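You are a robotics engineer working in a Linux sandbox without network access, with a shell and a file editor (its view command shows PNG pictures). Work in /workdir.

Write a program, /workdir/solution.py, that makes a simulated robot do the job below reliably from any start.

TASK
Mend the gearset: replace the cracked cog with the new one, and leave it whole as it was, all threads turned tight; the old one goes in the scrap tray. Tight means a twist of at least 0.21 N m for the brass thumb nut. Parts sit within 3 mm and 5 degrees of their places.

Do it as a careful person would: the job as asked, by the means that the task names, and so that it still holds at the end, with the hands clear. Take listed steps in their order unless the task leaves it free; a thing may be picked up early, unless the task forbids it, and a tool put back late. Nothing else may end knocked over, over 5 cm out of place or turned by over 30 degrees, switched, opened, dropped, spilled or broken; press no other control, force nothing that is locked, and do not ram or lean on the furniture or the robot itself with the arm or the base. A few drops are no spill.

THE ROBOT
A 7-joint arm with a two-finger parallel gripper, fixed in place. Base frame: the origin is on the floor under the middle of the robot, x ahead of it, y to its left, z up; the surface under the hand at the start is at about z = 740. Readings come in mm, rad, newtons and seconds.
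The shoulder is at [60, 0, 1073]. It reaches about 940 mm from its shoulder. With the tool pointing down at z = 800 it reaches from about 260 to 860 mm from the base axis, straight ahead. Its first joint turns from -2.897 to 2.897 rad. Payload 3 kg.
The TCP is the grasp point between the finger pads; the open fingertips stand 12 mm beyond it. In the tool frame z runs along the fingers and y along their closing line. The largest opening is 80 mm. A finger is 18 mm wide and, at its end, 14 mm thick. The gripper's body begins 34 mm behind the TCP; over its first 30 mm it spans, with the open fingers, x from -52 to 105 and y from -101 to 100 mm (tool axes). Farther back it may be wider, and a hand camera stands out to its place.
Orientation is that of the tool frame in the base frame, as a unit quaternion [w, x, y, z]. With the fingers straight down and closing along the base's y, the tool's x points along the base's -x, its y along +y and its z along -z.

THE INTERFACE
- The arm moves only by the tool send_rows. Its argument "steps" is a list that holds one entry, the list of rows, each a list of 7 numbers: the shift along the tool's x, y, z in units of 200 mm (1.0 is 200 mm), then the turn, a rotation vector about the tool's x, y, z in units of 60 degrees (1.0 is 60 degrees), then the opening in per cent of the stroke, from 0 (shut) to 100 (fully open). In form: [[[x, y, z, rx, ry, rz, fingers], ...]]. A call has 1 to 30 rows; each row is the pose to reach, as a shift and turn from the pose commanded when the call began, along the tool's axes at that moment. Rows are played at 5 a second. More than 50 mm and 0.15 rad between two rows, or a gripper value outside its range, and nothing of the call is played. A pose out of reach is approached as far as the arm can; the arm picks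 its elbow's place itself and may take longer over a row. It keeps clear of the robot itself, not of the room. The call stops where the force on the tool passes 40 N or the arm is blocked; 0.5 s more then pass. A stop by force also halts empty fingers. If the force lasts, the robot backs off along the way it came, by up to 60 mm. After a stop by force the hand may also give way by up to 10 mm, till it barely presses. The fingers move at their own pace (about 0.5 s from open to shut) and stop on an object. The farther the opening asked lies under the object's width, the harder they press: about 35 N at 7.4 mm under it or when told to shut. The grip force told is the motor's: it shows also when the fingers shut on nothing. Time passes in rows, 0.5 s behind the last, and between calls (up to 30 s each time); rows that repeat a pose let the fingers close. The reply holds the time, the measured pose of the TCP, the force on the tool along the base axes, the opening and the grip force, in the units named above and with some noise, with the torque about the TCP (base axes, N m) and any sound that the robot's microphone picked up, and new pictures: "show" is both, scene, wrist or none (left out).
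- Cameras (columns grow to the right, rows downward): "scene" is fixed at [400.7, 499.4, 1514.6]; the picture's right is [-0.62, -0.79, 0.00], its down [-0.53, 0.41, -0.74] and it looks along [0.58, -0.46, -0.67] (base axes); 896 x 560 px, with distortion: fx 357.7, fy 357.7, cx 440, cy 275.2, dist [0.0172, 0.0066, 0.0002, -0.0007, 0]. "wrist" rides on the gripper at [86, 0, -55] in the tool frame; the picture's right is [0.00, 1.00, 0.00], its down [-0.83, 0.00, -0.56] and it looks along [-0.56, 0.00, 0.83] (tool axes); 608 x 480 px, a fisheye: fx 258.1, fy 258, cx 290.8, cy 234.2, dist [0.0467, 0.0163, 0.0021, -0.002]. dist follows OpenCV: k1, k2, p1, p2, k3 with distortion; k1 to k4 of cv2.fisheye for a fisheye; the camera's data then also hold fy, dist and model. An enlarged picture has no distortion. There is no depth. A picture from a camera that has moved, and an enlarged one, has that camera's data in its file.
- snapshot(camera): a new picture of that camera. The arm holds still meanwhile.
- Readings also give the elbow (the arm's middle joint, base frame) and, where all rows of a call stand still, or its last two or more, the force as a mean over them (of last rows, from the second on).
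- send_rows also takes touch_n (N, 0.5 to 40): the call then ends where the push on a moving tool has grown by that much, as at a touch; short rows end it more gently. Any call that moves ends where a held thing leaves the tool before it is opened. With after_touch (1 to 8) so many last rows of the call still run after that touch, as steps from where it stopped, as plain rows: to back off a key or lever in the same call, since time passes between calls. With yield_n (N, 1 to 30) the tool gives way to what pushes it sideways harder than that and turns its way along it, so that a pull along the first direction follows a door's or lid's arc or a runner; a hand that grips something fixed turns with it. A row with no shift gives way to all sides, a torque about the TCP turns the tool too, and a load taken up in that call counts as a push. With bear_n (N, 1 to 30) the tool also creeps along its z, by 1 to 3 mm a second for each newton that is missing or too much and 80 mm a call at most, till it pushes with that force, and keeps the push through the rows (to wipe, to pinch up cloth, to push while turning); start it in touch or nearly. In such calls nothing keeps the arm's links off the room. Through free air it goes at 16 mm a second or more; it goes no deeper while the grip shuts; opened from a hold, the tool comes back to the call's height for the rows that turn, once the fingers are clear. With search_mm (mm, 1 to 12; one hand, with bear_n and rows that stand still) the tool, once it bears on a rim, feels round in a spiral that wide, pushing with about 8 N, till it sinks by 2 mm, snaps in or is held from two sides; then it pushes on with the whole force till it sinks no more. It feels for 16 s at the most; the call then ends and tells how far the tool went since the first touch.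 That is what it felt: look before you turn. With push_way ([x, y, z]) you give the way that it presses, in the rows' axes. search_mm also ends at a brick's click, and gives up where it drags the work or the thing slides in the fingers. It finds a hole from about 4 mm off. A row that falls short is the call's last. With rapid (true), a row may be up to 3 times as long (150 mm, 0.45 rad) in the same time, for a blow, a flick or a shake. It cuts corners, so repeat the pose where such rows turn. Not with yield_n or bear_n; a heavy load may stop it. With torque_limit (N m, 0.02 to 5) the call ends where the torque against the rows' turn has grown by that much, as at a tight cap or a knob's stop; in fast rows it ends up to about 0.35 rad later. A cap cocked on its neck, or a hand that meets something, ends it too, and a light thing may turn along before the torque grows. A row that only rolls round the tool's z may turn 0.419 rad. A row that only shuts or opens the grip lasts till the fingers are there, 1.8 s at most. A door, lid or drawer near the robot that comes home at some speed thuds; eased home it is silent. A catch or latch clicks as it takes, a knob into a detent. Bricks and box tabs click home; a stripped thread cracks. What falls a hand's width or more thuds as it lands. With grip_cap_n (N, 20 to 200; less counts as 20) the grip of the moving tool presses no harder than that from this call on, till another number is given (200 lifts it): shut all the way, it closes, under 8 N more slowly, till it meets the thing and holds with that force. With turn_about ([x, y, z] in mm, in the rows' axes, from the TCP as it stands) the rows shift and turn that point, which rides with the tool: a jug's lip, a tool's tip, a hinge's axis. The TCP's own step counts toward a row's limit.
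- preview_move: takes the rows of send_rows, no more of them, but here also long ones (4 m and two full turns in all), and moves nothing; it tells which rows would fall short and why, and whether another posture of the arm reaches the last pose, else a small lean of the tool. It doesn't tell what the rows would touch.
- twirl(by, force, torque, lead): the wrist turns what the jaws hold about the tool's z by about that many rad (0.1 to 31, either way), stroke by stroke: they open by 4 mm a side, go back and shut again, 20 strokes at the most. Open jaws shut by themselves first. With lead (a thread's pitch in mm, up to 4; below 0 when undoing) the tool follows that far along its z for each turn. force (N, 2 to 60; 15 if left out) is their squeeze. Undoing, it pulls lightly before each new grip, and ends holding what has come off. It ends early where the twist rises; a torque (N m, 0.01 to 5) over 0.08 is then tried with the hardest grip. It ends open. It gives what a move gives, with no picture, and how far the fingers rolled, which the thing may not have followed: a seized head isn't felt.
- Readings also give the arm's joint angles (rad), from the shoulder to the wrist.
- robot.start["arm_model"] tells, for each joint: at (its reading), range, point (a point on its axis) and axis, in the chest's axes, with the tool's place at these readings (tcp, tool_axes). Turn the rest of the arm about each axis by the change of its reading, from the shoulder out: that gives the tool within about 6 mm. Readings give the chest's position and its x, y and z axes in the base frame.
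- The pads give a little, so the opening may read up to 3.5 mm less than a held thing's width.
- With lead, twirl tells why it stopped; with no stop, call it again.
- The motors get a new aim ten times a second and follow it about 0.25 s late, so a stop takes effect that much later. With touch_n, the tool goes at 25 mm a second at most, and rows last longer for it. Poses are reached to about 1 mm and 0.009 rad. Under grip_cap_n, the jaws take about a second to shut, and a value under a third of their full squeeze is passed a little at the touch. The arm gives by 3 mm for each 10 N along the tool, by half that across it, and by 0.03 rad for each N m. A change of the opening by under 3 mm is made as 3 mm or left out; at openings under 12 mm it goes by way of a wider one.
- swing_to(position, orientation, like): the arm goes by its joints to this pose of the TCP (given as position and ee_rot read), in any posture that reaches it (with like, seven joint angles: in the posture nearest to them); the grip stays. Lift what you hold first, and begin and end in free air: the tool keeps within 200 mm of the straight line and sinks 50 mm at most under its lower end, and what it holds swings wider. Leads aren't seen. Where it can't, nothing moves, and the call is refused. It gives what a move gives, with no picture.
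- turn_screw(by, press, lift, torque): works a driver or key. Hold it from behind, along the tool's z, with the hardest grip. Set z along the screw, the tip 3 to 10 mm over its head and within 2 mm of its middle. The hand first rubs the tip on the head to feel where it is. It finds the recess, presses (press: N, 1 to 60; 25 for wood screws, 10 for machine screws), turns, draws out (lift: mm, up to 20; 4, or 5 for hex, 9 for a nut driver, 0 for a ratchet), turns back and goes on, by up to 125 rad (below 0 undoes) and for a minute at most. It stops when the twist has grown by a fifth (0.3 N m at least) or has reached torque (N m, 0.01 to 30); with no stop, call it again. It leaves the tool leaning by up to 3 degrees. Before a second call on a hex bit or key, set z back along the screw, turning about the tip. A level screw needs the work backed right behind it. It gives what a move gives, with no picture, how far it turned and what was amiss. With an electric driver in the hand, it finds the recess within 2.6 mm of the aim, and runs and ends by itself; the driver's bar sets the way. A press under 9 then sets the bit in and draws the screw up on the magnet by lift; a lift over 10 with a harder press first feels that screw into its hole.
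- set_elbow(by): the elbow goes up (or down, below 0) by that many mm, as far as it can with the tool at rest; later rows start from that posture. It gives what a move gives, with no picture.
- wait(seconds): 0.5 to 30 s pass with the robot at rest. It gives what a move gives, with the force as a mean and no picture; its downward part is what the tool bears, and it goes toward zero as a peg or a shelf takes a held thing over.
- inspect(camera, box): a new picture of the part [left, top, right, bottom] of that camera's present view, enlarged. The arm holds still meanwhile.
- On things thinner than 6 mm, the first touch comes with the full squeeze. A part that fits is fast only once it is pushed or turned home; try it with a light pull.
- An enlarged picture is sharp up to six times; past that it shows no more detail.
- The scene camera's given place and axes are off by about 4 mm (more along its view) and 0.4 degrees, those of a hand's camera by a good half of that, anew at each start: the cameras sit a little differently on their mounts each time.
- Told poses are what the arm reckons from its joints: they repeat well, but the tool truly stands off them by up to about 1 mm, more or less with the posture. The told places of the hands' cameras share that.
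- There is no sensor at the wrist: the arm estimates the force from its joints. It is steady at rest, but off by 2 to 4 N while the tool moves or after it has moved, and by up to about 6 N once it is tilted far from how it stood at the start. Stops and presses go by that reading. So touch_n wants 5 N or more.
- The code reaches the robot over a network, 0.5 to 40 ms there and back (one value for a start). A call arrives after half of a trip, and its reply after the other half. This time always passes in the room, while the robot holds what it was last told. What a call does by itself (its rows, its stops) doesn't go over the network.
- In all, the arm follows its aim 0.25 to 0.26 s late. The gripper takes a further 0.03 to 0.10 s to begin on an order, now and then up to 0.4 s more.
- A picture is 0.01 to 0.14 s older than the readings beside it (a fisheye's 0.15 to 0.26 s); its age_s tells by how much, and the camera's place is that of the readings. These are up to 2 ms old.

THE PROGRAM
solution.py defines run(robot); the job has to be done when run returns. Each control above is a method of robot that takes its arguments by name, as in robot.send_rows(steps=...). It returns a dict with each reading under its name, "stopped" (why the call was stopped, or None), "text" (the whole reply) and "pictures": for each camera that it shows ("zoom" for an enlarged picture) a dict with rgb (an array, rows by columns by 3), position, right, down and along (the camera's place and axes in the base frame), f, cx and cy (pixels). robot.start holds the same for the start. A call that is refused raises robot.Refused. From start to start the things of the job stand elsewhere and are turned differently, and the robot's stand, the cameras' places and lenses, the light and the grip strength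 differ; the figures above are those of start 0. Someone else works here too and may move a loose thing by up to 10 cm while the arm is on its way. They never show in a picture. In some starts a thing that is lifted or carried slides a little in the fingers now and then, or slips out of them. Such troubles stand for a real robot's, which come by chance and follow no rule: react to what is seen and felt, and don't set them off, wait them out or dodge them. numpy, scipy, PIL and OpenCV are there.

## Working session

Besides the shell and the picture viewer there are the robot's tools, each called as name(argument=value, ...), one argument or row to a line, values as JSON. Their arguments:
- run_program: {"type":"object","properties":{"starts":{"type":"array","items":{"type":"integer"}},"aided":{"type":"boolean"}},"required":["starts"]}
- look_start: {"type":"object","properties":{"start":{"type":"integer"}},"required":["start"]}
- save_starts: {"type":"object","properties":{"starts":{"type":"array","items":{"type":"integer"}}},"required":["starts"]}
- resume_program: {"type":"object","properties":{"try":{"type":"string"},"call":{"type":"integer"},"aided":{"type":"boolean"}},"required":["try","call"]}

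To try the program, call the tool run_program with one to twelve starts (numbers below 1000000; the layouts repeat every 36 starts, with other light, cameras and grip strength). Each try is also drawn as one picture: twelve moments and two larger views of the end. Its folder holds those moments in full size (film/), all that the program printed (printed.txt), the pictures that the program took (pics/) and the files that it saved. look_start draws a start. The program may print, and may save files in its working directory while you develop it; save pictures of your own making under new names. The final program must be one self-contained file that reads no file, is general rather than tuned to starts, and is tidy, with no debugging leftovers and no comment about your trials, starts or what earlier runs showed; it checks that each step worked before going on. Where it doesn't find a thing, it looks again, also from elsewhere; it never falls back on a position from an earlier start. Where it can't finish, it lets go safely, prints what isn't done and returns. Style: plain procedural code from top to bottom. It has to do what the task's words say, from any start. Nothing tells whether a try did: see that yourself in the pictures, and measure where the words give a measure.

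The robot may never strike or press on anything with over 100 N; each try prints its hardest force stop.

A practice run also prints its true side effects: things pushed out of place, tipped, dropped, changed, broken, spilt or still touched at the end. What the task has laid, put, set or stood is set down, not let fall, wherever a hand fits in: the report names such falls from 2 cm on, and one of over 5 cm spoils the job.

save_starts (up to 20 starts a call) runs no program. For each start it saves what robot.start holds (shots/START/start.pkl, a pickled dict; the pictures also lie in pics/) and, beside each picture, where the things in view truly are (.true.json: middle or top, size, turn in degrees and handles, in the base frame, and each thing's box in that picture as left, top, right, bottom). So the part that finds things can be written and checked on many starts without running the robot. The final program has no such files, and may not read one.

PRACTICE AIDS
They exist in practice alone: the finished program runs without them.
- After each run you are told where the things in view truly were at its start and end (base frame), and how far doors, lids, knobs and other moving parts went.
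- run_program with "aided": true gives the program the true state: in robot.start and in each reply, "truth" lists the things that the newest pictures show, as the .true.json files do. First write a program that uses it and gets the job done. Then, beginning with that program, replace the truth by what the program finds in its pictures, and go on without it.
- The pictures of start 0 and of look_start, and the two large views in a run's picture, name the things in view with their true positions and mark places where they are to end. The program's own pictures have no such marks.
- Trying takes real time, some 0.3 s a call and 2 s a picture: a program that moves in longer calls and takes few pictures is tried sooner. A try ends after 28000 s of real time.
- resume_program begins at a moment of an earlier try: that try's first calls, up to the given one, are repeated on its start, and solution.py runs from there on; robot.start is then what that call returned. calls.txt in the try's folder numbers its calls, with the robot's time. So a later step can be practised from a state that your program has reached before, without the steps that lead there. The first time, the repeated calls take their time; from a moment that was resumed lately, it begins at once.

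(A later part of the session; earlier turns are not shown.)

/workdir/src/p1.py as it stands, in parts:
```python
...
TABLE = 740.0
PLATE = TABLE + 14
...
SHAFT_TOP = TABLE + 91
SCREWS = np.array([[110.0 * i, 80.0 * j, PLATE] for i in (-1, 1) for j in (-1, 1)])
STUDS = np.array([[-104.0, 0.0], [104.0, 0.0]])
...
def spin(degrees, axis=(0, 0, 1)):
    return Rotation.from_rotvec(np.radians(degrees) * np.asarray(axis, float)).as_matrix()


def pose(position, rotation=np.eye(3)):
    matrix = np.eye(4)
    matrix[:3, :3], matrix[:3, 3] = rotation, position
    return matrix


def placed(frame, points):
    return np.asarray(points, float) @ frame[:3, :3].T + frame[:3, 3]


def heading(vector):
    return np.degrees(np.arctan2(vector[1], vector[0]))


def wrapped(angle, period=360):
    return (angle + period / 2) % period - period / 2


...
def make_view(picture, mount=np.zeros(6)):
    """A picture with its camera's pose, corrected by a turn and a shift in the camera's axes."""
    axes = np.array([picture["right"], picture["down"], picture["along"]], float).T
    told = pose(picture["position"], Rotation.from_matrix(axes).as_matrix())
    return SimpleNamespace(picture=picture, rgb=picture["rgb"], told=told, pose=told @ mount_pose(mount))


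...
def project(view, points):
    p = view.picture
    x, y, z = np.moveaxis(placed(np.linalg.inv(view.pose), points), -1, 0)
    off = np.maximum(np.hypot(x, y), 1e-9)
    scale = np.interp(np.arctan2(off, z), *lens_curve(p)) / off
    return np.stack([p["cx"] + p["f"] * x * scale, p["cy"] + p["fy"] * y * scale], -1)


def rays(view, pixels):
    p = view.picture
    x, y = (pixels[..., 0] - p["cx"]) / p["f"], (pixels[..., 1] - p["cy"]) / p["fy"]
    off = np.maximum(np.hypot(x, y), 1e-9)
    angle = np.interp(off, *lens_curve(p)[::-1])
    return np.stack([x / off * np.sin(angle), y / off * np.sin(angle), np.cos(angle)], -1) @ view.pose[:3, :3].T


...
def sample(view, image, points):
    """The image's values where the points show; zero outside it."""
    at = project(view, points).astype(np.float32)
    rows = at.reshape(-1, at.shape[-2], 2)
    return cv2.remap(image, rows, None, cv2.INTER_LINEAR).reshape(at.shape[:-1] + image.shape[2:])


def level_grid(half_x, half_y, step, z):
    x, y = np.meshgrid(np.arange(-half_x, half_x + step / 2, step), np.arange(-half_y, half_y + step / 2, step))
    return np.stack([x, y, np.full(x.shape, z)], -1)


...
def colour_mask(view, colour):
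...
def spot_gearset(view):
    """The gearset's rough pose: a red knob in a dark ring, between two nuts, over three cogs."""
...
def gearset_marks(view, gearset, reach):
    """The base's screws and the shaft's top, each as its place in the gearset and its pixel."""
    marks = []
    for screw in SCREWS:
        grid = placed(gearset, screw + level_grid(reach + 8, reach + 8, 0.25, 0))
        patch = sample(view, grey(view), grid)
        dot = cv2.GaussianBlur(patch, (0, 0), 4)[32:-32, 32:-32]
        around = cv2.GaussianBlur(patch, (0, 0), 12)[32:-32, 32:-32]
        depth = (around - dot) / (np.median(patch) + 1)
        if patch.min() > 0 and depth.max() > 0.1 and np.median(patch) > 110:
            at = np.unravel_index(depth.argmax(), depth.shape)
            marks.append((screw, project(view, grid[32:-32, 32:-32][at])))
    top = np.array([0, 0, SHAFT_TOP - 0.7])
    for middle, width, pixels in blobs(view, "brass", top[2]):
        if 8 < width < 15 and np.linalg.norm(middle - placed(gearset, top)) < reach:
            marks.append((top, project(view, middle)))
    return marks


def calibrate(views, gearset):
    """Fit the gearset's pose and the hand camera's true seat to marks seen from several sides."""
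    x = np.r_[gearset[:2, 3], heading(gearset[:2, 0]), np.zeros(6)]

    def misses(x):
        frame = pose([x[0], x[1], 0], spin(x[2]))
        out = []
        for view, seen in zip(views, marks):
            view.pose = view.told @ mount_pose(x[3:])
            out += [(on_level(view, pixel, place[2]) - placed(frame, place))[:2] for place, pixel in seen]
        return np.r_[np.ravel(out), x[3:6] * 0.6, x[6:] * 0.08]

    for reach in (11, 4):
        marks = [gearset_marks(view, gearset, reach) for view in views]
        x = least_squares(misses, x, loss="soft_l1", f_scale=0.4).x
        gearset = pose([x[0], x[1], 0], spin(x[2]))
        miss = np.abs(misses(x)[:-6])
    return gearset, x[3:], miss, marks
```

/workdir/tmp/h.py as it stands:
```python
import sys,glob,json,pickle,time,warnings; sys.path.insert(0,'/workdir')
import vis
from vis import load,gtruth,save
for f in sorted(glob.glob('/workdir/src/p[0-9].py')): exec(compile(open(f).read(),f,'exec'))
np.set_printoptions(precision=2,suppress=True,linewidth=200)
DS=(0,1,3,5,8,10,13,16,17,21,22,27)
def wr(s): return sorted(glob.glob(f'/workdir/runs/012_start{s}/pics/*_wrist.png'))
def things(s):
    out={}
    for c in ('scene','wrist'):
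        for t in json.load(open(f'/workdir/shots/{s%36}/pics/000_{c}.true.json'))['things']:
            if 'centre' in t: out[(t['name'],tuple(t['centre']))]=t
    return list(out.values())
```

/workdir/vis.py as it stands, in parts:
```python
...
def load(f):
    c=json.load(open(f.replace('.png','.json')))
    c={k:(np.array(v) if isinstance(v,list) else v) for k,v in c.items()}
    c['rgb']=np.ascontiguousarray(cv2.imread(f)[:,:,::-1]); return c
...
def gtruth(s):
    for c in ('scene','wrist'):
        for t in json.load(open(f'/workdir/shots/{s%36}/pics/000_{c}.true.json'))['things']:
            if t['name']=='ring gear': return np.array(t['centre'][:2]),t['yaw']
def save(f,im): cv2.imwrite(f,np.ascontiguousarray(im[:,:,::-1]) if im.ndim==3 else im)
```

View /workdir/tmp/m.png

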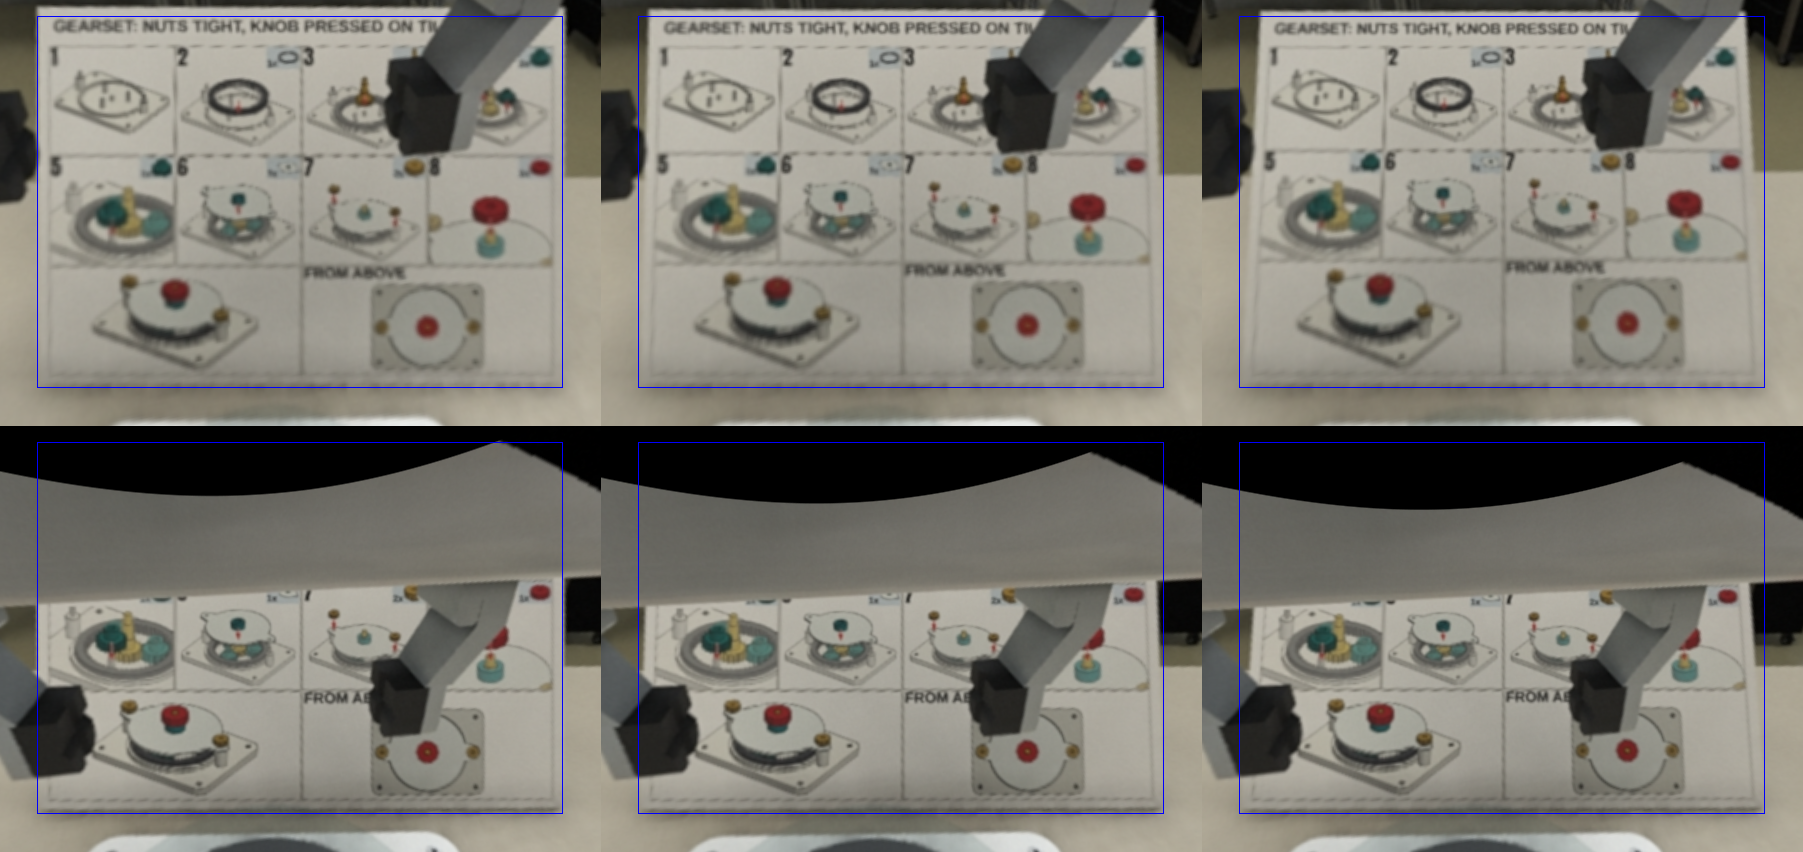

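```bash
cd /workdir
python3 - <<'E'
s=open('/workdir/src/p1.py').read()
s=s.replace("SCREWS = np.array([[110.0 * i, 80.0 * j, PLATE] for","SCREWS = np.array([[109.8 * i, 79.9 * j, PLATE + 1.6] for")
s=s.replace("SHAFT_TOP - 0.7","SHAFT_TOP - 1.3")
s=s.replace('''    for reach in (11, 4):
        marks = [gearset_marks(view, gearset, reach) for view in views]
        x = least_squares(misses, x, loss="soft_l1", f_scale=0.4).x
''','''    for reach, loss in ((11, "soft_l1"), (4, "cauchy")):
        marks = [gearset_marks(view, gearset, reach) for view in views]
        x = least_squares(misses, x, loss=loss, f_scale=0.5).x
''').replace("x[3:6] * 0.6, x[6:] * 0.08]","x[3:] * [0.8, 0.8, 0.8, 0.1, 0.1, 0.05]]")
open('/workdir/src/p1.py','w').write(s)
E
cat > src/p2.py <<'E'


# ---------------------------------------------------------------- the leaflet and the free table

LEAFLET_MARKS = (("red", [[152, 142, 0], [-100, 78, 0], [102, 48, 0], [192, 176, 0]]), ("teal", [[-151, 141, 0]]))
LEAFLET_SHEET = pose([0, 0, TABLE], spin(60, (1, 0, 0)))


def spot_leaflet(views, gearset):
    """The pose of the foot of the leaflet that stands by the gearset, from its coloured marks."""
    shifts = level_grid(140, 100, 4, 0).reshape(-1, 1, 3) + [0, 195, 0]
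    images = [[cv2.GaussianBlur(colour_mask(view, colour).astype(np.float32), (0, 0), 2.5)
               for colour, _ in LEAFLET_MARKS] for view in views]
    best, best_score = None, 1.5
    for side in (gearset, gearset @ pose([0, 0, 0], spin(180))):
        for yaw in range(-12, 13, 2):
            sheet = pose([0, 0, 0], spin(yaw)) @ LEAFLET_SHEET
            seen = [np.hstack([sample(view, image, placed(side, placed(sheet, marks) + shifts))
                               for image, (_, marks) in zip(masks, LEAFLET_MARKS)])
                    for view, masks in zip(views, images)]
            score = np.sqrt(np.sum(seen, 0)).sum(1)
            if score.max() > best_score:
                best, best_score = side @ pose(shifts[score.argmax(), 0], spin(yaw)), score.max()
    return best,best_score


def behind_leaflet(leaflet, eye, points):
    """Whether the leaflet stands between the eye and each point."""
    if leaflet is None:
        return np.zeros(np.shape(points)[:-1], bool)
    into = np.linalg.inv(leaflet @ LEAFLET_SHEET)
    eye, points = placed(into, eye), placed(into, points)
    share = eye[2] / (eye[2] - points[..., 2:] + 1e-9)
    x, y, _ = np.moveaxis(eye + (points - eye) * share, -1, 0)
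    return (share[..., 0] > 0) & (share[..., 0] < 1) & (np.abs(x) < 220) & (np.abs(y - 150) < 165)


def behind_hand(view, way):
    """Whether the gripper's own body or fingers hide what lies along each ray."""
    eye, way = placed(np.linalg.inv(view.tool), view.pose[:3, 3]), way @ view.tool[:3, :3]
    hidden = way[..., 2] < -0.4 * way[..., 0]
    for face in (11, 0, -11):
        reach = (face - eye[0]) / np.minimum(way[..., 0], -1e-6)
        side, z = np.abs(eye[1] + reach * way[..., 1]) - view.width / 2, eye[2] + reach * way[..., 2]
        hidden |= (side > -1.5) & (side < 19 + np.maximum(0, 10 - z) * 0.7) & (z < 14.5)
    return hidden


def free_table(views, gearset, leaflet):
    """Places on the table round the gearset, and how much bare top lies round each."""
    step = 8
    local = level_grid(600, 520, step, TABLE)
    grid = placed(gearset, local)
    near = (np.abs(local[..., 0]) < 260) & (np.abs(local[..., 1]) < 200)
    on_plate = (np.abs(local[..., 0]) < 135) & (np.abs(local[..., 1]) < 105)
    bare = np.zeros(near.shape, bool)
    for view in views:
        eye = view.pose[:3, 3]
        colour = sample(view, cv2.blur(view.rgb.astype(np.float32), (3, 3)), grid)
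        shown = (colour.min(2) > 20) & ~behind_hand(view, grid - eye) & ~behind_leaflet(leaflet, eye, grid)
        if (shown & near & ~on_plate).sum() < 100:
            continue
        shade = np.log(colour + 5) - np.log(np.median(colour[shown & near & ~on_plate], 0) + 5)
        light = shade.mean(2)
        bare |= shown & (np.ptp(shade, axis=2) < 0.11) & (light > -0.45) & (light < 0.25)
    bare &= ~on_plate
    _, labels = cv2.connectedComponents(bare.astype(np.uint8), connectivity=4)
    bare &= labels == np.bincount(labels[bare & near]).argmax()
    if leaflet is not None:
        x, y, _ = np.moveaxis(placed(np.linalg.inv(leaflet), grid), -1, 0)
        bare &= (np.abs(x) > 215) | (np.abs(y - 95) > 105)
    return grid.reshape(-1, 3), step * distance_transform_edt(np.pad(bare, 1))[1:-1, 1:-1].ravel(), bare


# ---------------------------------------------------------------- the parts' outlines

def disc(radius):
    return lambda x, y: np.hypot(x, y) - radius


def lobed(tip, root, count, crest, foot):
    def outline(x, y):
        phase = np.abs(wrapped(np.arctan2(y, x) * count / (2 * np.pi), 1))
        return np.hypot(x, y) - np.interp(phase, [crest, foot], [tip, root])
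    return outline


def oblong(half_x, half_y):
    return lambda x, y: np.maximum(np.abs(x) - half_x, np.abs(y) - half_y)


# A kind's frame lies in the middle of its underside. Its tiers are (from z, to z, outline).
KNOB = SimpleNamespace(colour="red", radius=25.5, height=16, period=36, widths=(40, 68), grip=50, grip_z=13.5,
                       tiers=[(0.5, 15.5, lobed(25.5, 23.6, 10, 0.1, 0.45))])
NUT = SimpleNamespace(colour="brass", radius=14.5, height=16, period=30, widths=(16, 40), grip=28.5, grip_z=14.5,
                      tiers=[(0, 5, disc(9.5)), (5, 15.7, lobed(14.5, 13, 12, 0.03, 0.35))])
GUARD = SimpleNamespace(colour="teal", radius=19, height=23, period=180, widths=(30, 50), grip=37.7, grip_z=20,
                        tiers=[(5, 22.7, disc(19))])
COG = SimpleNamespace(colour="teal", radius=24, height=32, period=20, widths=(36, 62), grip=23.3, grip_z=30,
                      tiers=[(0.5, 15.8, lobed(24, 18.6, 18, 0.08, 0.3)), (16, 31.5, disc(12))])
TRAY = SimpleNamespace(colour="red", radius=78, height=30, period=180, widths=(85, 160),
                       tiers=[(0, 30, oblong(60, 50))])


def outline_gap(kind, where, eye, way):
    """How far each ray passes outside the part; below zero where it meets it."""
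    eye, way = placed(np.linalg.inv(where), eye), way @ where[:3, :3]
    slope = way[:, :2] / np.copysign(np.maximum(np.abs(way[:, 2:]), 0.02), way[:, 2:])
    gaps = []
    for low, high, outline in kind.tiers:
        rise = np.linspace(low, high, 9)[:, None] - eye[2]
        gaps.append(outline(eye[0] + rise * slope[:, 0], eye[1] + rise * slope[:, 1]).min(0))
    return np.min(gaps, 0)


def part_pixels(kind, view, where):
    """Rays round a part that nothing of the hand hides, and whether each shows its colour."""
    mask = colour_mask(view, kind.colour)
    mask = binary_fill_holes(cv2.morphologyEx(mask.astype(np.uint8), cv2.MORPH_CLOSE, np.ones((2, 2), np.uint8), anchor=(0,0)) if 0 else mask)
    way = rays(view, np.moveaxis(np.indices(mask.shape)[::-1], 0, -1))
    middle = placed(where, [0, 0, kind.height / 2]) - view.pose[:3, 3]
    close = (np.linalg.norm(np.cross(way, middle), axis=2) < np.hypot(kind.radius, kind.height / 2) + 9) & (way @ middle > 0)
    close &= cv2.erode(view.rgb.max(2), np.ones((3, 3), np.uint8)) > 3
    close &= ~behind_hand(view, way)
    if kind is NUT:
        close &= mask | (view.rgb[..., :2].min(2) < 248)
    if kind is TRAY:
        close &= ~cv2.dilate(colour_mask(view, "teal").astype(np.uint8), np.ones((7, 7), np.uint8)).astype(bool)
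    keep = np.random.default_rng(0).permutation(int(close.sum()))[:5000]
    return view.pose[:3, 3], way[close][keep], mask[close][keep]


def fit_part(kind, views, guess, freedom):
    """Move a part's outline onto its colour in the views. freedom says how far it may plausibly
    have shifted along and turned about its own axes. Gives its pose and the share that agrees."""
    freedom = np.array(freedom, float)
    free = np.flatnonzero(freedom)

    def moved(x):
        change = np.zeros(6)
        change[free] = x
        return guess @ pose(change[:3], Rotation.from_rotvec(np.radians(change[3:6])).as_matrix())

    def gaps(where):
        return np.concatenate([outline_gap(kind, where, eye, way) for eye, way, _ in pixels])

    def misfit(x, soft):
        return np.r_[0.5 - 0.5 * np.tanh(gaps(moved(x)) / soft) - colour, x / freedom[free]]

    for soft in (3.0, 1.2, 0.6):
        pixels = [part_pixels(kind, view, guess) for view in views]
        colour = np.concatenate([shown for _, _, shown in pixels])
        if colour.sum() < 30:
            return guess, 0.0
        if freedom[5] >= kind.period / 2 and soft > 1:
            turns = np.linspace(-0.5, 0.5, 12, endpoint=False) * kind.period
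            turned = [guess @ pose([0, 0, 0], spin(turn)) for turn in turns]
            guess = min(turned, key=lambda where: np.sum((gaps(where) < 0) != colour))
        guess = moved(least_squares(misfit, np.zeros(len(free)), args=(soft,), method="lm", diff_step=None, max_nfev=60, xtol=1e-3, ftol=1e-4).x)
    gap = gaps(guess)
    return guess, np.sum((gap < 0) & colour) / max(np.sum((gap < 0) | (colour & (gap < 5))), 1)
E
cat >> tmp/h.py <<'E'
CAMT=pose([86,0,-55],np.array([[0,1,0],[-0.829,0,-0.559],[-0.559,0,0.829]]).T)
def mv(f,mount=np.zeros(6),width=80):
    v=make_view(load(f),np.array(mount)); v.tool=v.told@np.linalg.inv(CAMT); v.width=width; return v
def overlay(kind,v,where,size=300):
    H,W=v.rgb.shape[:2]; c=project(v,placed(where,[0,0,kind.height/2])); d=np.linalg.norm(where[:3,3]-v.pose[:3,3]); r=(np.hypot(kind.radius,kind.height/2)+12)/d*v.picture['f']*1.1
    uv=np.stack(np.meshgrid(np.linspace(c[0]-r,c[0]+r,size),np.linspace(c[1]-r,c[1]+r,size)),-1)
    im=cv2.remap(v.rgb,uv.astype(np.float32),None,cv2.INTER_CUBIC); way=rays(v,uv)
    g=(outline_gap(kind,where,v.pose[:3,3],way.reshape(-1,3))<0).reshape(size,size).astype(np.uint8)
    m=cv2.remap(colour_mask(v,kind.colour).astype(np.uint8),uv.astype(np.float32),None,cv2.INTER_NEAREST)
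    k=np.ones((2,2),np.uint8)
    im[cv2.morphologyEx(m,cv2.MORPH_GRADIENT,k)>0]=(255,255,0)
    im[cv2.morphologyEx(behind_hand(v,way).astype(np.uint8),cv2.MORPH_GRADIENT,k)>0]=(0,255,0)
    im[cv2.morphologyEx(g,cv2.MORPH_GRADIENT,k)>0]=(0,0,255)
    return im
def tile(ims,cols):
    ims=ims+[ims[0]*0]*(-len(ims)%cols); return np.vstack([np.hstack(ims[i:i+cols]) for i in range(0,len(ims),cols)])
E
cat > tmp/a.py <<'E'
exec(open('/workdir/tmp/h.py').read())
ims=[];M={}
for s in DS:
    C,y=gtruth(s); V=[mv(f) for f in wr(s)[1:]]
    g,sc=spot_gearset(V[0]); G,m,miss,marks=calibrate(V,g); M[s]=(G,m); t=time.time()
    L,sc=spot_leaflet(V,G); t1=time.time()-t
    l=np.linalg.inv(G)@L
    grid,room,bare=free_table(V[:2],G,L)
    ims.append(cv2.resize((np.clip(room.reshape(bare.shape),0,200)+55*bare).astype(np.uint8)[::-1],None,fx=2,fy=2))
    print(s,m,np.percentile(miss,[50,90,100]),'leaf',round(sc,2),l[:2,3]+[0,96.5],heading(l[:2,0]).round(),round(t1,1))
pickle.dump(M,open('tmp/M.pkl','wb'))
save('tmp/m.png',tile(ims,4))
E
time python3 tmp/a.py
```

```text
0 [ 0.1  -0.13 -0.08 -0.83  0.62 -1.2 ] [0.22 0.5  1.09] leaf 8.44 [ 20.  223.5] -2.0 0.9
1 [-0.36  0.18  0.09  0.67  0.7  -1.6 ] [0.19 0.53 0.81] leaf 8.12 [ 24.  243.5] 2.0 0.9
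3 [-0.14  0.11 -0.03  1.68  0.34  6.45] [0.21 0.53 0.81] leaf 8.58 [-60.  235.5] -4.0 0.9
5 [-0.21 -0.12 -0.09  1.99 -0.52  3.12] [0.28 0.62 0.89] leaf 8.47 [  4.  239.5] -0.0 0.9
8 [-0.14  0.01  0.03  0.92 -1.41  6.59] [0.27 0.88 1.71] leaf 8.08 [-28.  247.5] 2.0 0.8
10 [-0.12 -0.09  0.15  3.57  0.65 -3.17] [0.2 0.6 0.9] leaf 9.49 [ 40.  215.5] 2.0 0.9
13 [-0.09  0.07  0.12 -0.97 -1.04 -3.92] [0.22 0.56 1.37] leaf 9.61 [ -0.  219.5] -2.0 0.9
16 [ 0.04  0.4  -0.35 -0.55  0.26  2.48] [0.26 0.53 0.82] leaf 8.18 [ 12.  227.5] 2.0 0.8
17 [-0.18  0.01 -0.12  1.61  1.81 -2.34] [0.32 0.67 1.1 ] leaf 8.53 [-48.  231.5] -4.0 0.9
21 [-0.07  0.43 -0.08 -0.37 -0.55  3.07] [0.2  0.65 0.97] leaf 7.98 [-28.  227.5] 6.0 0.9
22 [ 0.05 -0.12 -0.09 -2.35  0.49 -0.97] [0.2  0.64 1.69] leaf 9.43 [ 36.  231.5] 6.0 0.8
27 [-0.16 -0.13  0.17  0.76 -0.64  5.61] [0.23 0.61 2.02] leaf 8.62 [-88.  223.5] -2.0 0.9
real	0m26.718s
user	0m25.498s
sys	0m0.914s
```

View /workdir/tmp/m.png

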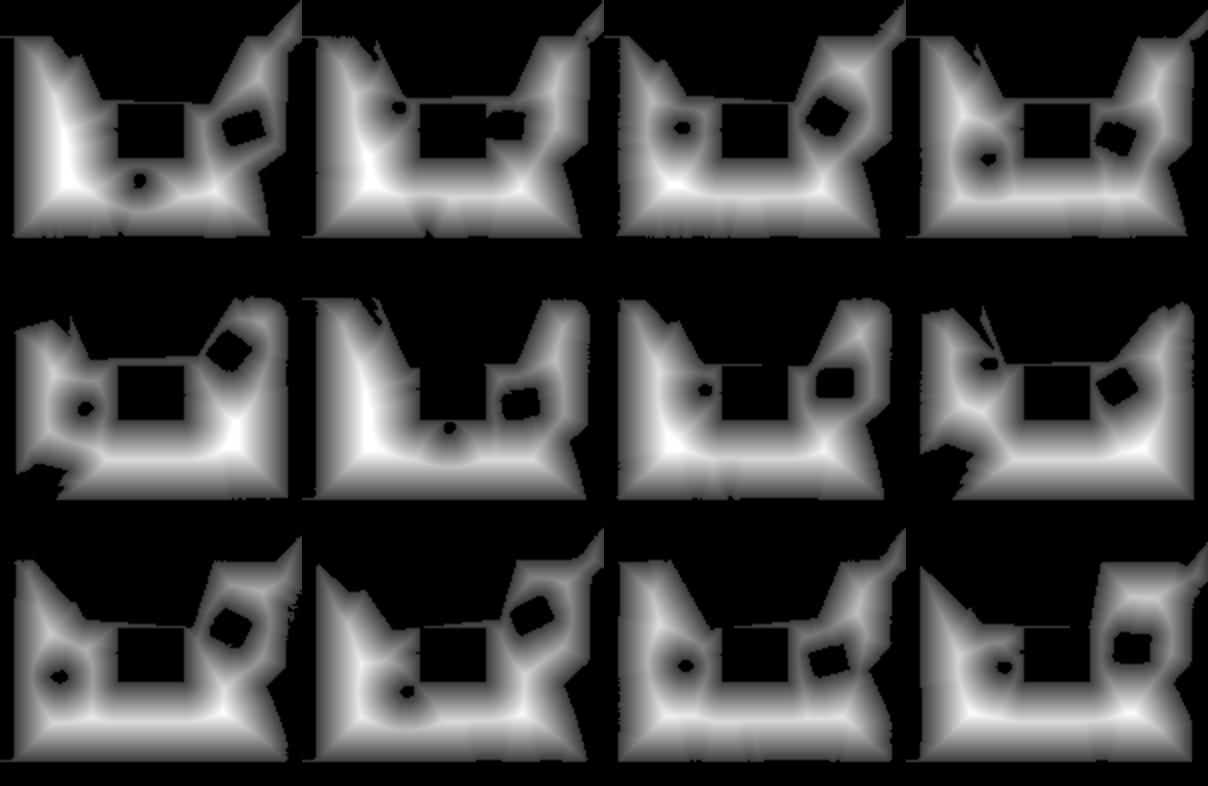

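```bash
cd /workdir && python3 - <<'E'
s=open('/workdir/src/p2.py').read()
s=s.replace('''        bare |= shown & (np.ptp(shade, axis=2) < 0.11) & (light > -0.45) & (light < 0.25)
    bare &= ~on_plate
    _, labels = cv2.connectedComponents(bare.astype(np.uint8), connectivity=4)
    bare &= labels == np.bincount(labels[bare & near]).argmax()
''','''        edge = cv2.morphologyEx(shade, cv2.MORPH_GRADIENT, np.ones((3, 3), np.uint8)).max(2) > 0.1
        plain = shown & ~on_plate & ~edge & (np.ptp(shade, axis=2) < 0.11) & (light > -0.45) & (light < 0.25)
        _, labels = cv2.connectedComponents(plain.astype(np.uint8), connectivity=4)
        bare |= plain & np.isin(labels, labels[plain & near])
''')
s=s.replace('''    mask = colour_mask(view, kind.colour)
    mask = binary_fill_holes(cv2.morphologyEx(mask.astype(np.uint8), cv2.MORPH_CLOSE, np.ones((2, 2), np.uint8), anchor=(0,0)) if 0 else mask)
''','''    mask = binary_fill_holes(colour_mask(view, kind.colour))
''')
open('/workdir/src/p2.py','w').write(s)
E
cat > tmp/a.py <<'E'
exec(open('/workdir/tmp/h.py').read())
M=pickle.load(open('tmp/M.pkl','rb')); G,m=M[0]
for f in sorted(glob.glob('runs/00[3-9]_start0/pics/*_wrist.png')+glob.glob('runs/01[01]_start0/pics/*_wrist.png')):
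    v=mv(f,m); 
    if v.tool[2,3]<905: print(f[5:8]+f[-14:-10],v.tool[:3,3].round().astype(int).tolist(),end=' ')
E
python3 tmp/a.py | head -c 5000
```

```text
003/005 [636, 95, 880] 003/012 [561, 95, 860] 004/008 [636, 95, 825] 004/009 [636, 95, 825] 004/022 [636, 95, 885] 004/024 [636, 95, 885] 004/035 [481, -20, 882] 004/040 [636, -9, 809] 004/041 [636, -10, 809] 004/045 [635, -9, 811] 004/049 [636, -10, 814] 004/053 [636, -9, 816] 005/055 [636, -10, 820] 005/057 [635, -10, 870] 005/058 [635, -10, 870] 006/056 [635, -10, 871] 006/057 [635, -10, 871] 006/075 [635, 197, 810] 006/079 [635, 198, 814] 006/083 [635, 197, 820] 006/085 [635, 197, 871] 006/086 [635, 197, 871] 006/097 [637, 95, 900] 006/102 [636, 95, 809] 006/108 [636, 94, 879] 006/109 [636, 94, 879] 007/122 [471, 339, 889] 007/123 [471, 339, 889] 007/126 [678, 95, 860] 007/127 [678, 95, 860] 008/121 [471, 340, 775] 008/124 [471, 339, 773] 008/127 [471, 339, 771] 008/130 [471, 339, 769] 008/133 [471, 339, 767] 008/136 [471, 339, 764] 008/139 [471, 339, 763] 008/142 [471, 339, 761] 008/145 [471, 339, 890] 008/146 [471, 339, 890] 008/149 [678, 95, 859] 008/150 [678, 95, 859] 008/152 [678, 95, 859] 008/155 [592, 95, 859] 008/157 [593, 94, 815] 008/158 [592, 94, 786] 008/166 [591, 94, 865] 008/167 [591, 94, 865] 008/176 [642, -262, 894] 008/177 [642, -262, 894] 008/180 [678, 94, 859] 008/181 [678, 94, 859] 008/184 [528, 136, 859] 008/185 [527, 136, 859] 009/128 [678, 95, 860] 009/167 [591, 95, 869] 009/175 [642, -261, 902] 009/176 [642, -261, 902] 009/179 [679, 94, 860] 009/180 [679, 94, 860] 009/194 [592, 95, 820] 009/195 [592, 95, 820] 009/216 [592, 94, 782] 009/219 [591, 95, 871] 009/220 [591, 95, 871] 010/233 [470, 339, 879] 010/241 [636, 95, 808] 010/244 [635, 94, 878] 010/245 [635, 94, 878] 010/258 [635, -9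, 825] 010/260 [636, -10, 817] 010/264 [635, -11, 814] 010/268 [635, -10, 811] 010/271 [636, -9, 810] 011/276 [636, -10, 810] 011/282 [637, -10, 808] 011/286 [636, -10, 808] 011/290 [636, -10, 808] 011/294 [636, -10, 808] 011/298 [636, -10, 808] 011/302 [636, -10, 808] 011/306 [636, -10, 808] 011/310 [636, -10, 808] 011/314 [636, -10, 808] 011/318 [636, -10, 809] 011/322 [636, -10, 809] 011/326 [636, -10, 809] 011/331 [636, -10, 809] 011/335 [635, -10, 809] 011/339 [636, -10, 809] 011/365 [636, 94, 828] 011/376 [636, 95, 827] 
```

```bash
cd /workdir && cat > tmp/a.py <<'E'
exec(open('/workdir/tmp/h.py').read())
M=pickle.load(open('tmp/M.pkl','rb')); G,m=M[0]
def P(n): return f'runs/{n[:3]}_start0/pics/{n[4:]}_wrist.png'
ims=[]
def go(kind,n,guess,fr,w=80,hand=False):
    v=mv(P(n),m,w)
    if hand: guess=v.tool@pose([0,0,kind.grip_z],np.diag([-1.,1,-1]))
    else: guess=pose(guess)
    t=time.time(); p,sc=fit_part(kind,[v],guess,fr)
    q=np.linalg.inv(v.tool)@p if hand else p
    print(n,q[:3,3],'tilt',np.degrees(p[:2,2]),'yaw',wrapped(heading(p[:2,0]),kind.period).round(1),round(sc,3),round(time.time()-t,2)); ims.append(overlay(kind,v,p))
T=[8,8,0,0,0,90]; H=[5,1,8,3,10,90]
go(KNOB,'003/005',[637,93,815],T); go(KNOB,'004/035',[480,-20,740],T);go(KNOB,'004/024',0,H,50,1);go(KNOB,'004/009',0,H,50,1)
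go(NUT,'003/012',[635,-9,795],T); go(NUT,'005/057',0,H,28.5,1); go(NUT,'006/085',0,H,28.5,1); go(NUT,'010/258',0,H,28.5,1)
go(GUARD,'008/145',[470,340,740],[8,8,0,0,0,0]);go(GUARD,'006/097',[635,95,790],[8,8,0,0,0,0]); go(GUARD,'006/108',0,H[:5]+[0],37.7,1); go(GUARD,'010/233',0,H[:5]+[0],37.7,1)
go(COG,'008/184',[440,137,740],T); go(COG,'008/155',[591,95,754],T);go(COG,'008/149',[591,95,754],T); go(COG,'009/167',0,H,23.3,1); go(COG,'009/194',0,H,23.3,1)
go(TRAY,'008/176',[641,-261,740],[20,20,0,0,0,90])
save('tmp/m.png',tile(ims,6))
E
python3 tmp/a.py
```

```text
003/005 [637.55  94.52 815.  ] tilt [0. 0.] yaw 17.7 0.984 0.63
004/035 [480.48 -20.48 740.  ] tilt [0. 0.] yaw -12.8 0.957 0.56
004/024 [-0.96  0.32 12.48] tilt [-0.96 -0.15] yaw -12.5 0.995 0.91
004/009 [-0.26  0.39 11.39] tilt [-0.41 -0.01] yaw -17.9 0.996 0.7
003/012 [635.  -9. 795.] tilt [0. 0.] yaw 0.0 0.0 0.09
005/057 [-3.66  0.2  16.51] tilt [1.22 0.56] yaw 13.3 0.982 0.96
006/085 [-1.4   0.07 15.34] tilt [ 0.76 -1.02] yaw -1.0 0.983 0.78
010/258 [-2.92  0.28 15.93] tilt [0.06 1.48] yaw 9.2 0.98 1.04
008/145 [469.91 338.8  740.  ] tilt [0. 0.] yaw 0.0 0.913 0.35
006/097 [636.34  94.69 790.  ] tilt [0. 0.] yaw 0.0 0.554 0.32
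006/108 [-5.91  0.28 29.05] tilt [-6.01  0.24] yaw -0.5 0.984 0.47
010/233 [-2.54  0.35 21.44] tilt [-1.33  0.67] yaw 0.9 0.997 0.43
008/184 [441.02 137.35 740.  ] tilt [0. 0.] yaw -1.3 0.952 0.72
008/155 [592.99  94.63 754.  ] tilt [0. 0.] yaw -10.0 0.793 0.95
008/149 [591.75  94.87 754.  ] tilt [0. 0.] yaw 9.7 0.713 0.67
009/167 [-1.68  0.12 31.6 ] tilt [2.86 2.22] yaw -8.7 0.959 1.38
009/194 [-0.67  0.26 28.31] tilt [-2.75 -2.85] yaw 9.6 0.956 1.53
008/176 [ 643.71 -259.58  740.  ] tilt [0. 0.] yaw -73.3 0.929 0.41
```

View /workdir/tmp/m.png

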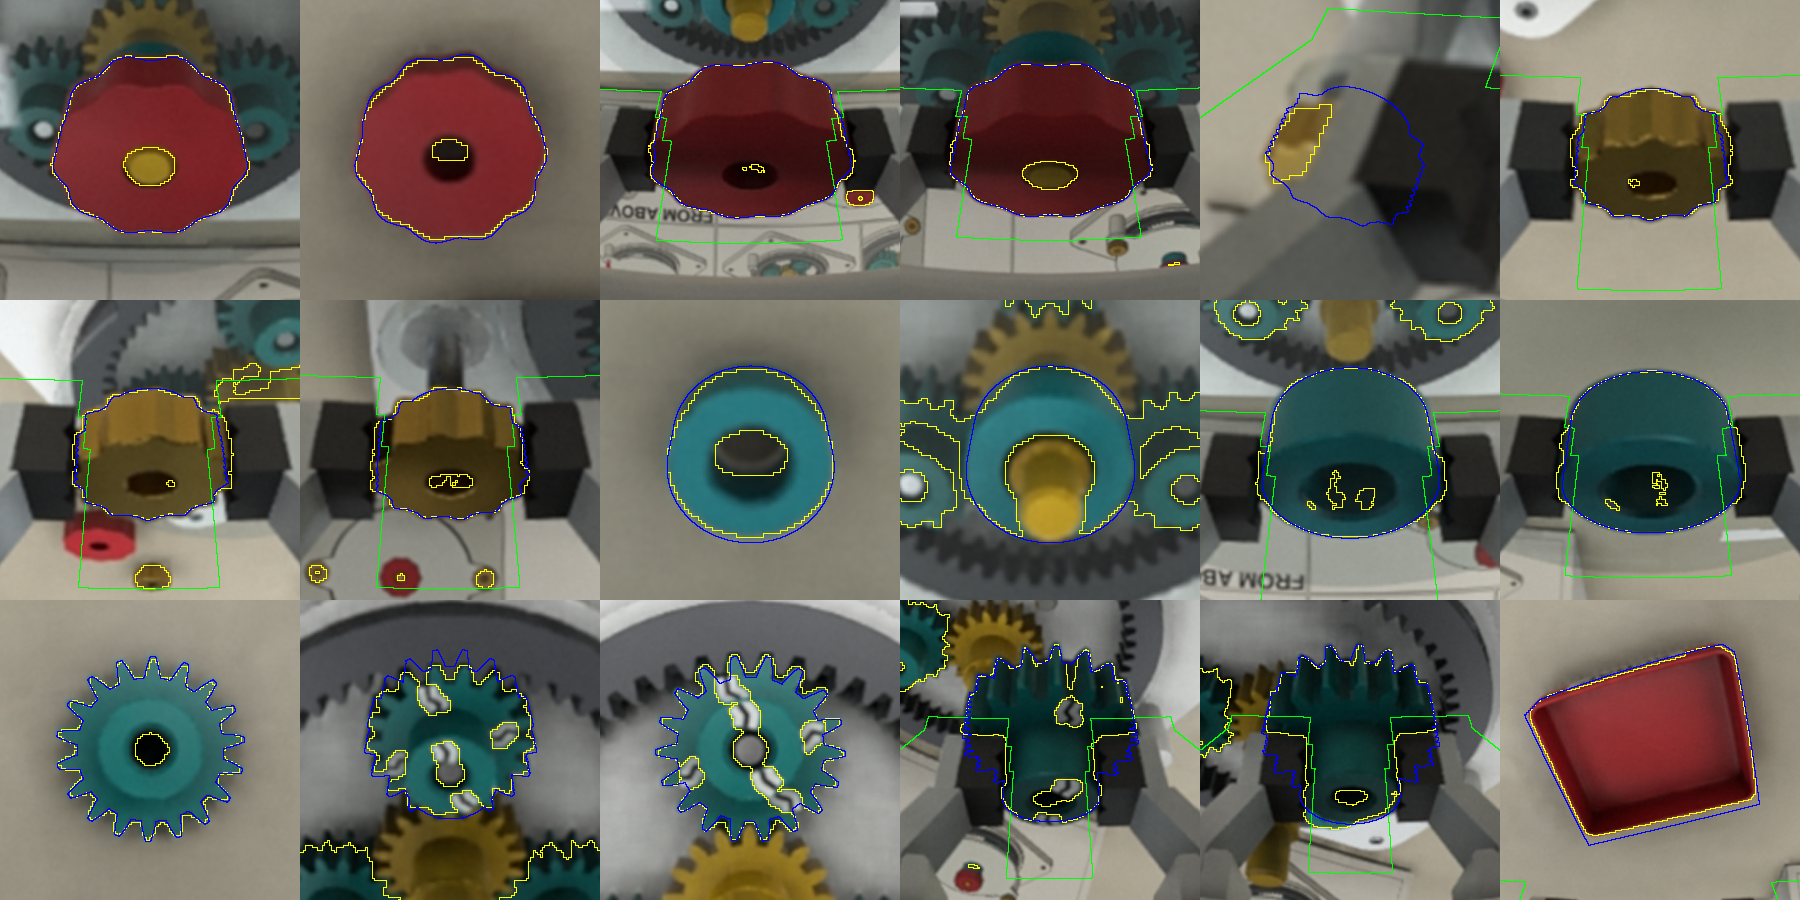

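```bash
cd /workdir && cat > tmp/a.py <<'E'
exec(open('/workdir/tmp/h.py').read())
M=pickle.load(open('tmp/M.pkl','rb')); G,m=M[0]
def P(n): return f'runs/{n[:3]}_start0/pics/{n[4:]}_wrist.png'
ims=[]
for n,c,z in (('008/145',[469.9,338.8],745),('007/122',[471,339],872),('010/233',[470.3,339],863),('006/108',[636,94],861)):
    v=mv(P(n),m); g=placed(pose([*c,0],spin(-90)),level_grid(135,110,0.33,z))
    im=sample(v,v.rgb,g).astype(float); l=np.log(im+5); l-=cv2.GaussianBlur(l,(0,0),40)
    ims.append(np.clip(128+l*900,0,255).astype(np.uint8))
save('tmp/m.png',tile(ims,2))
E
python3 tmp/a.py
```

```text
(no output)
```

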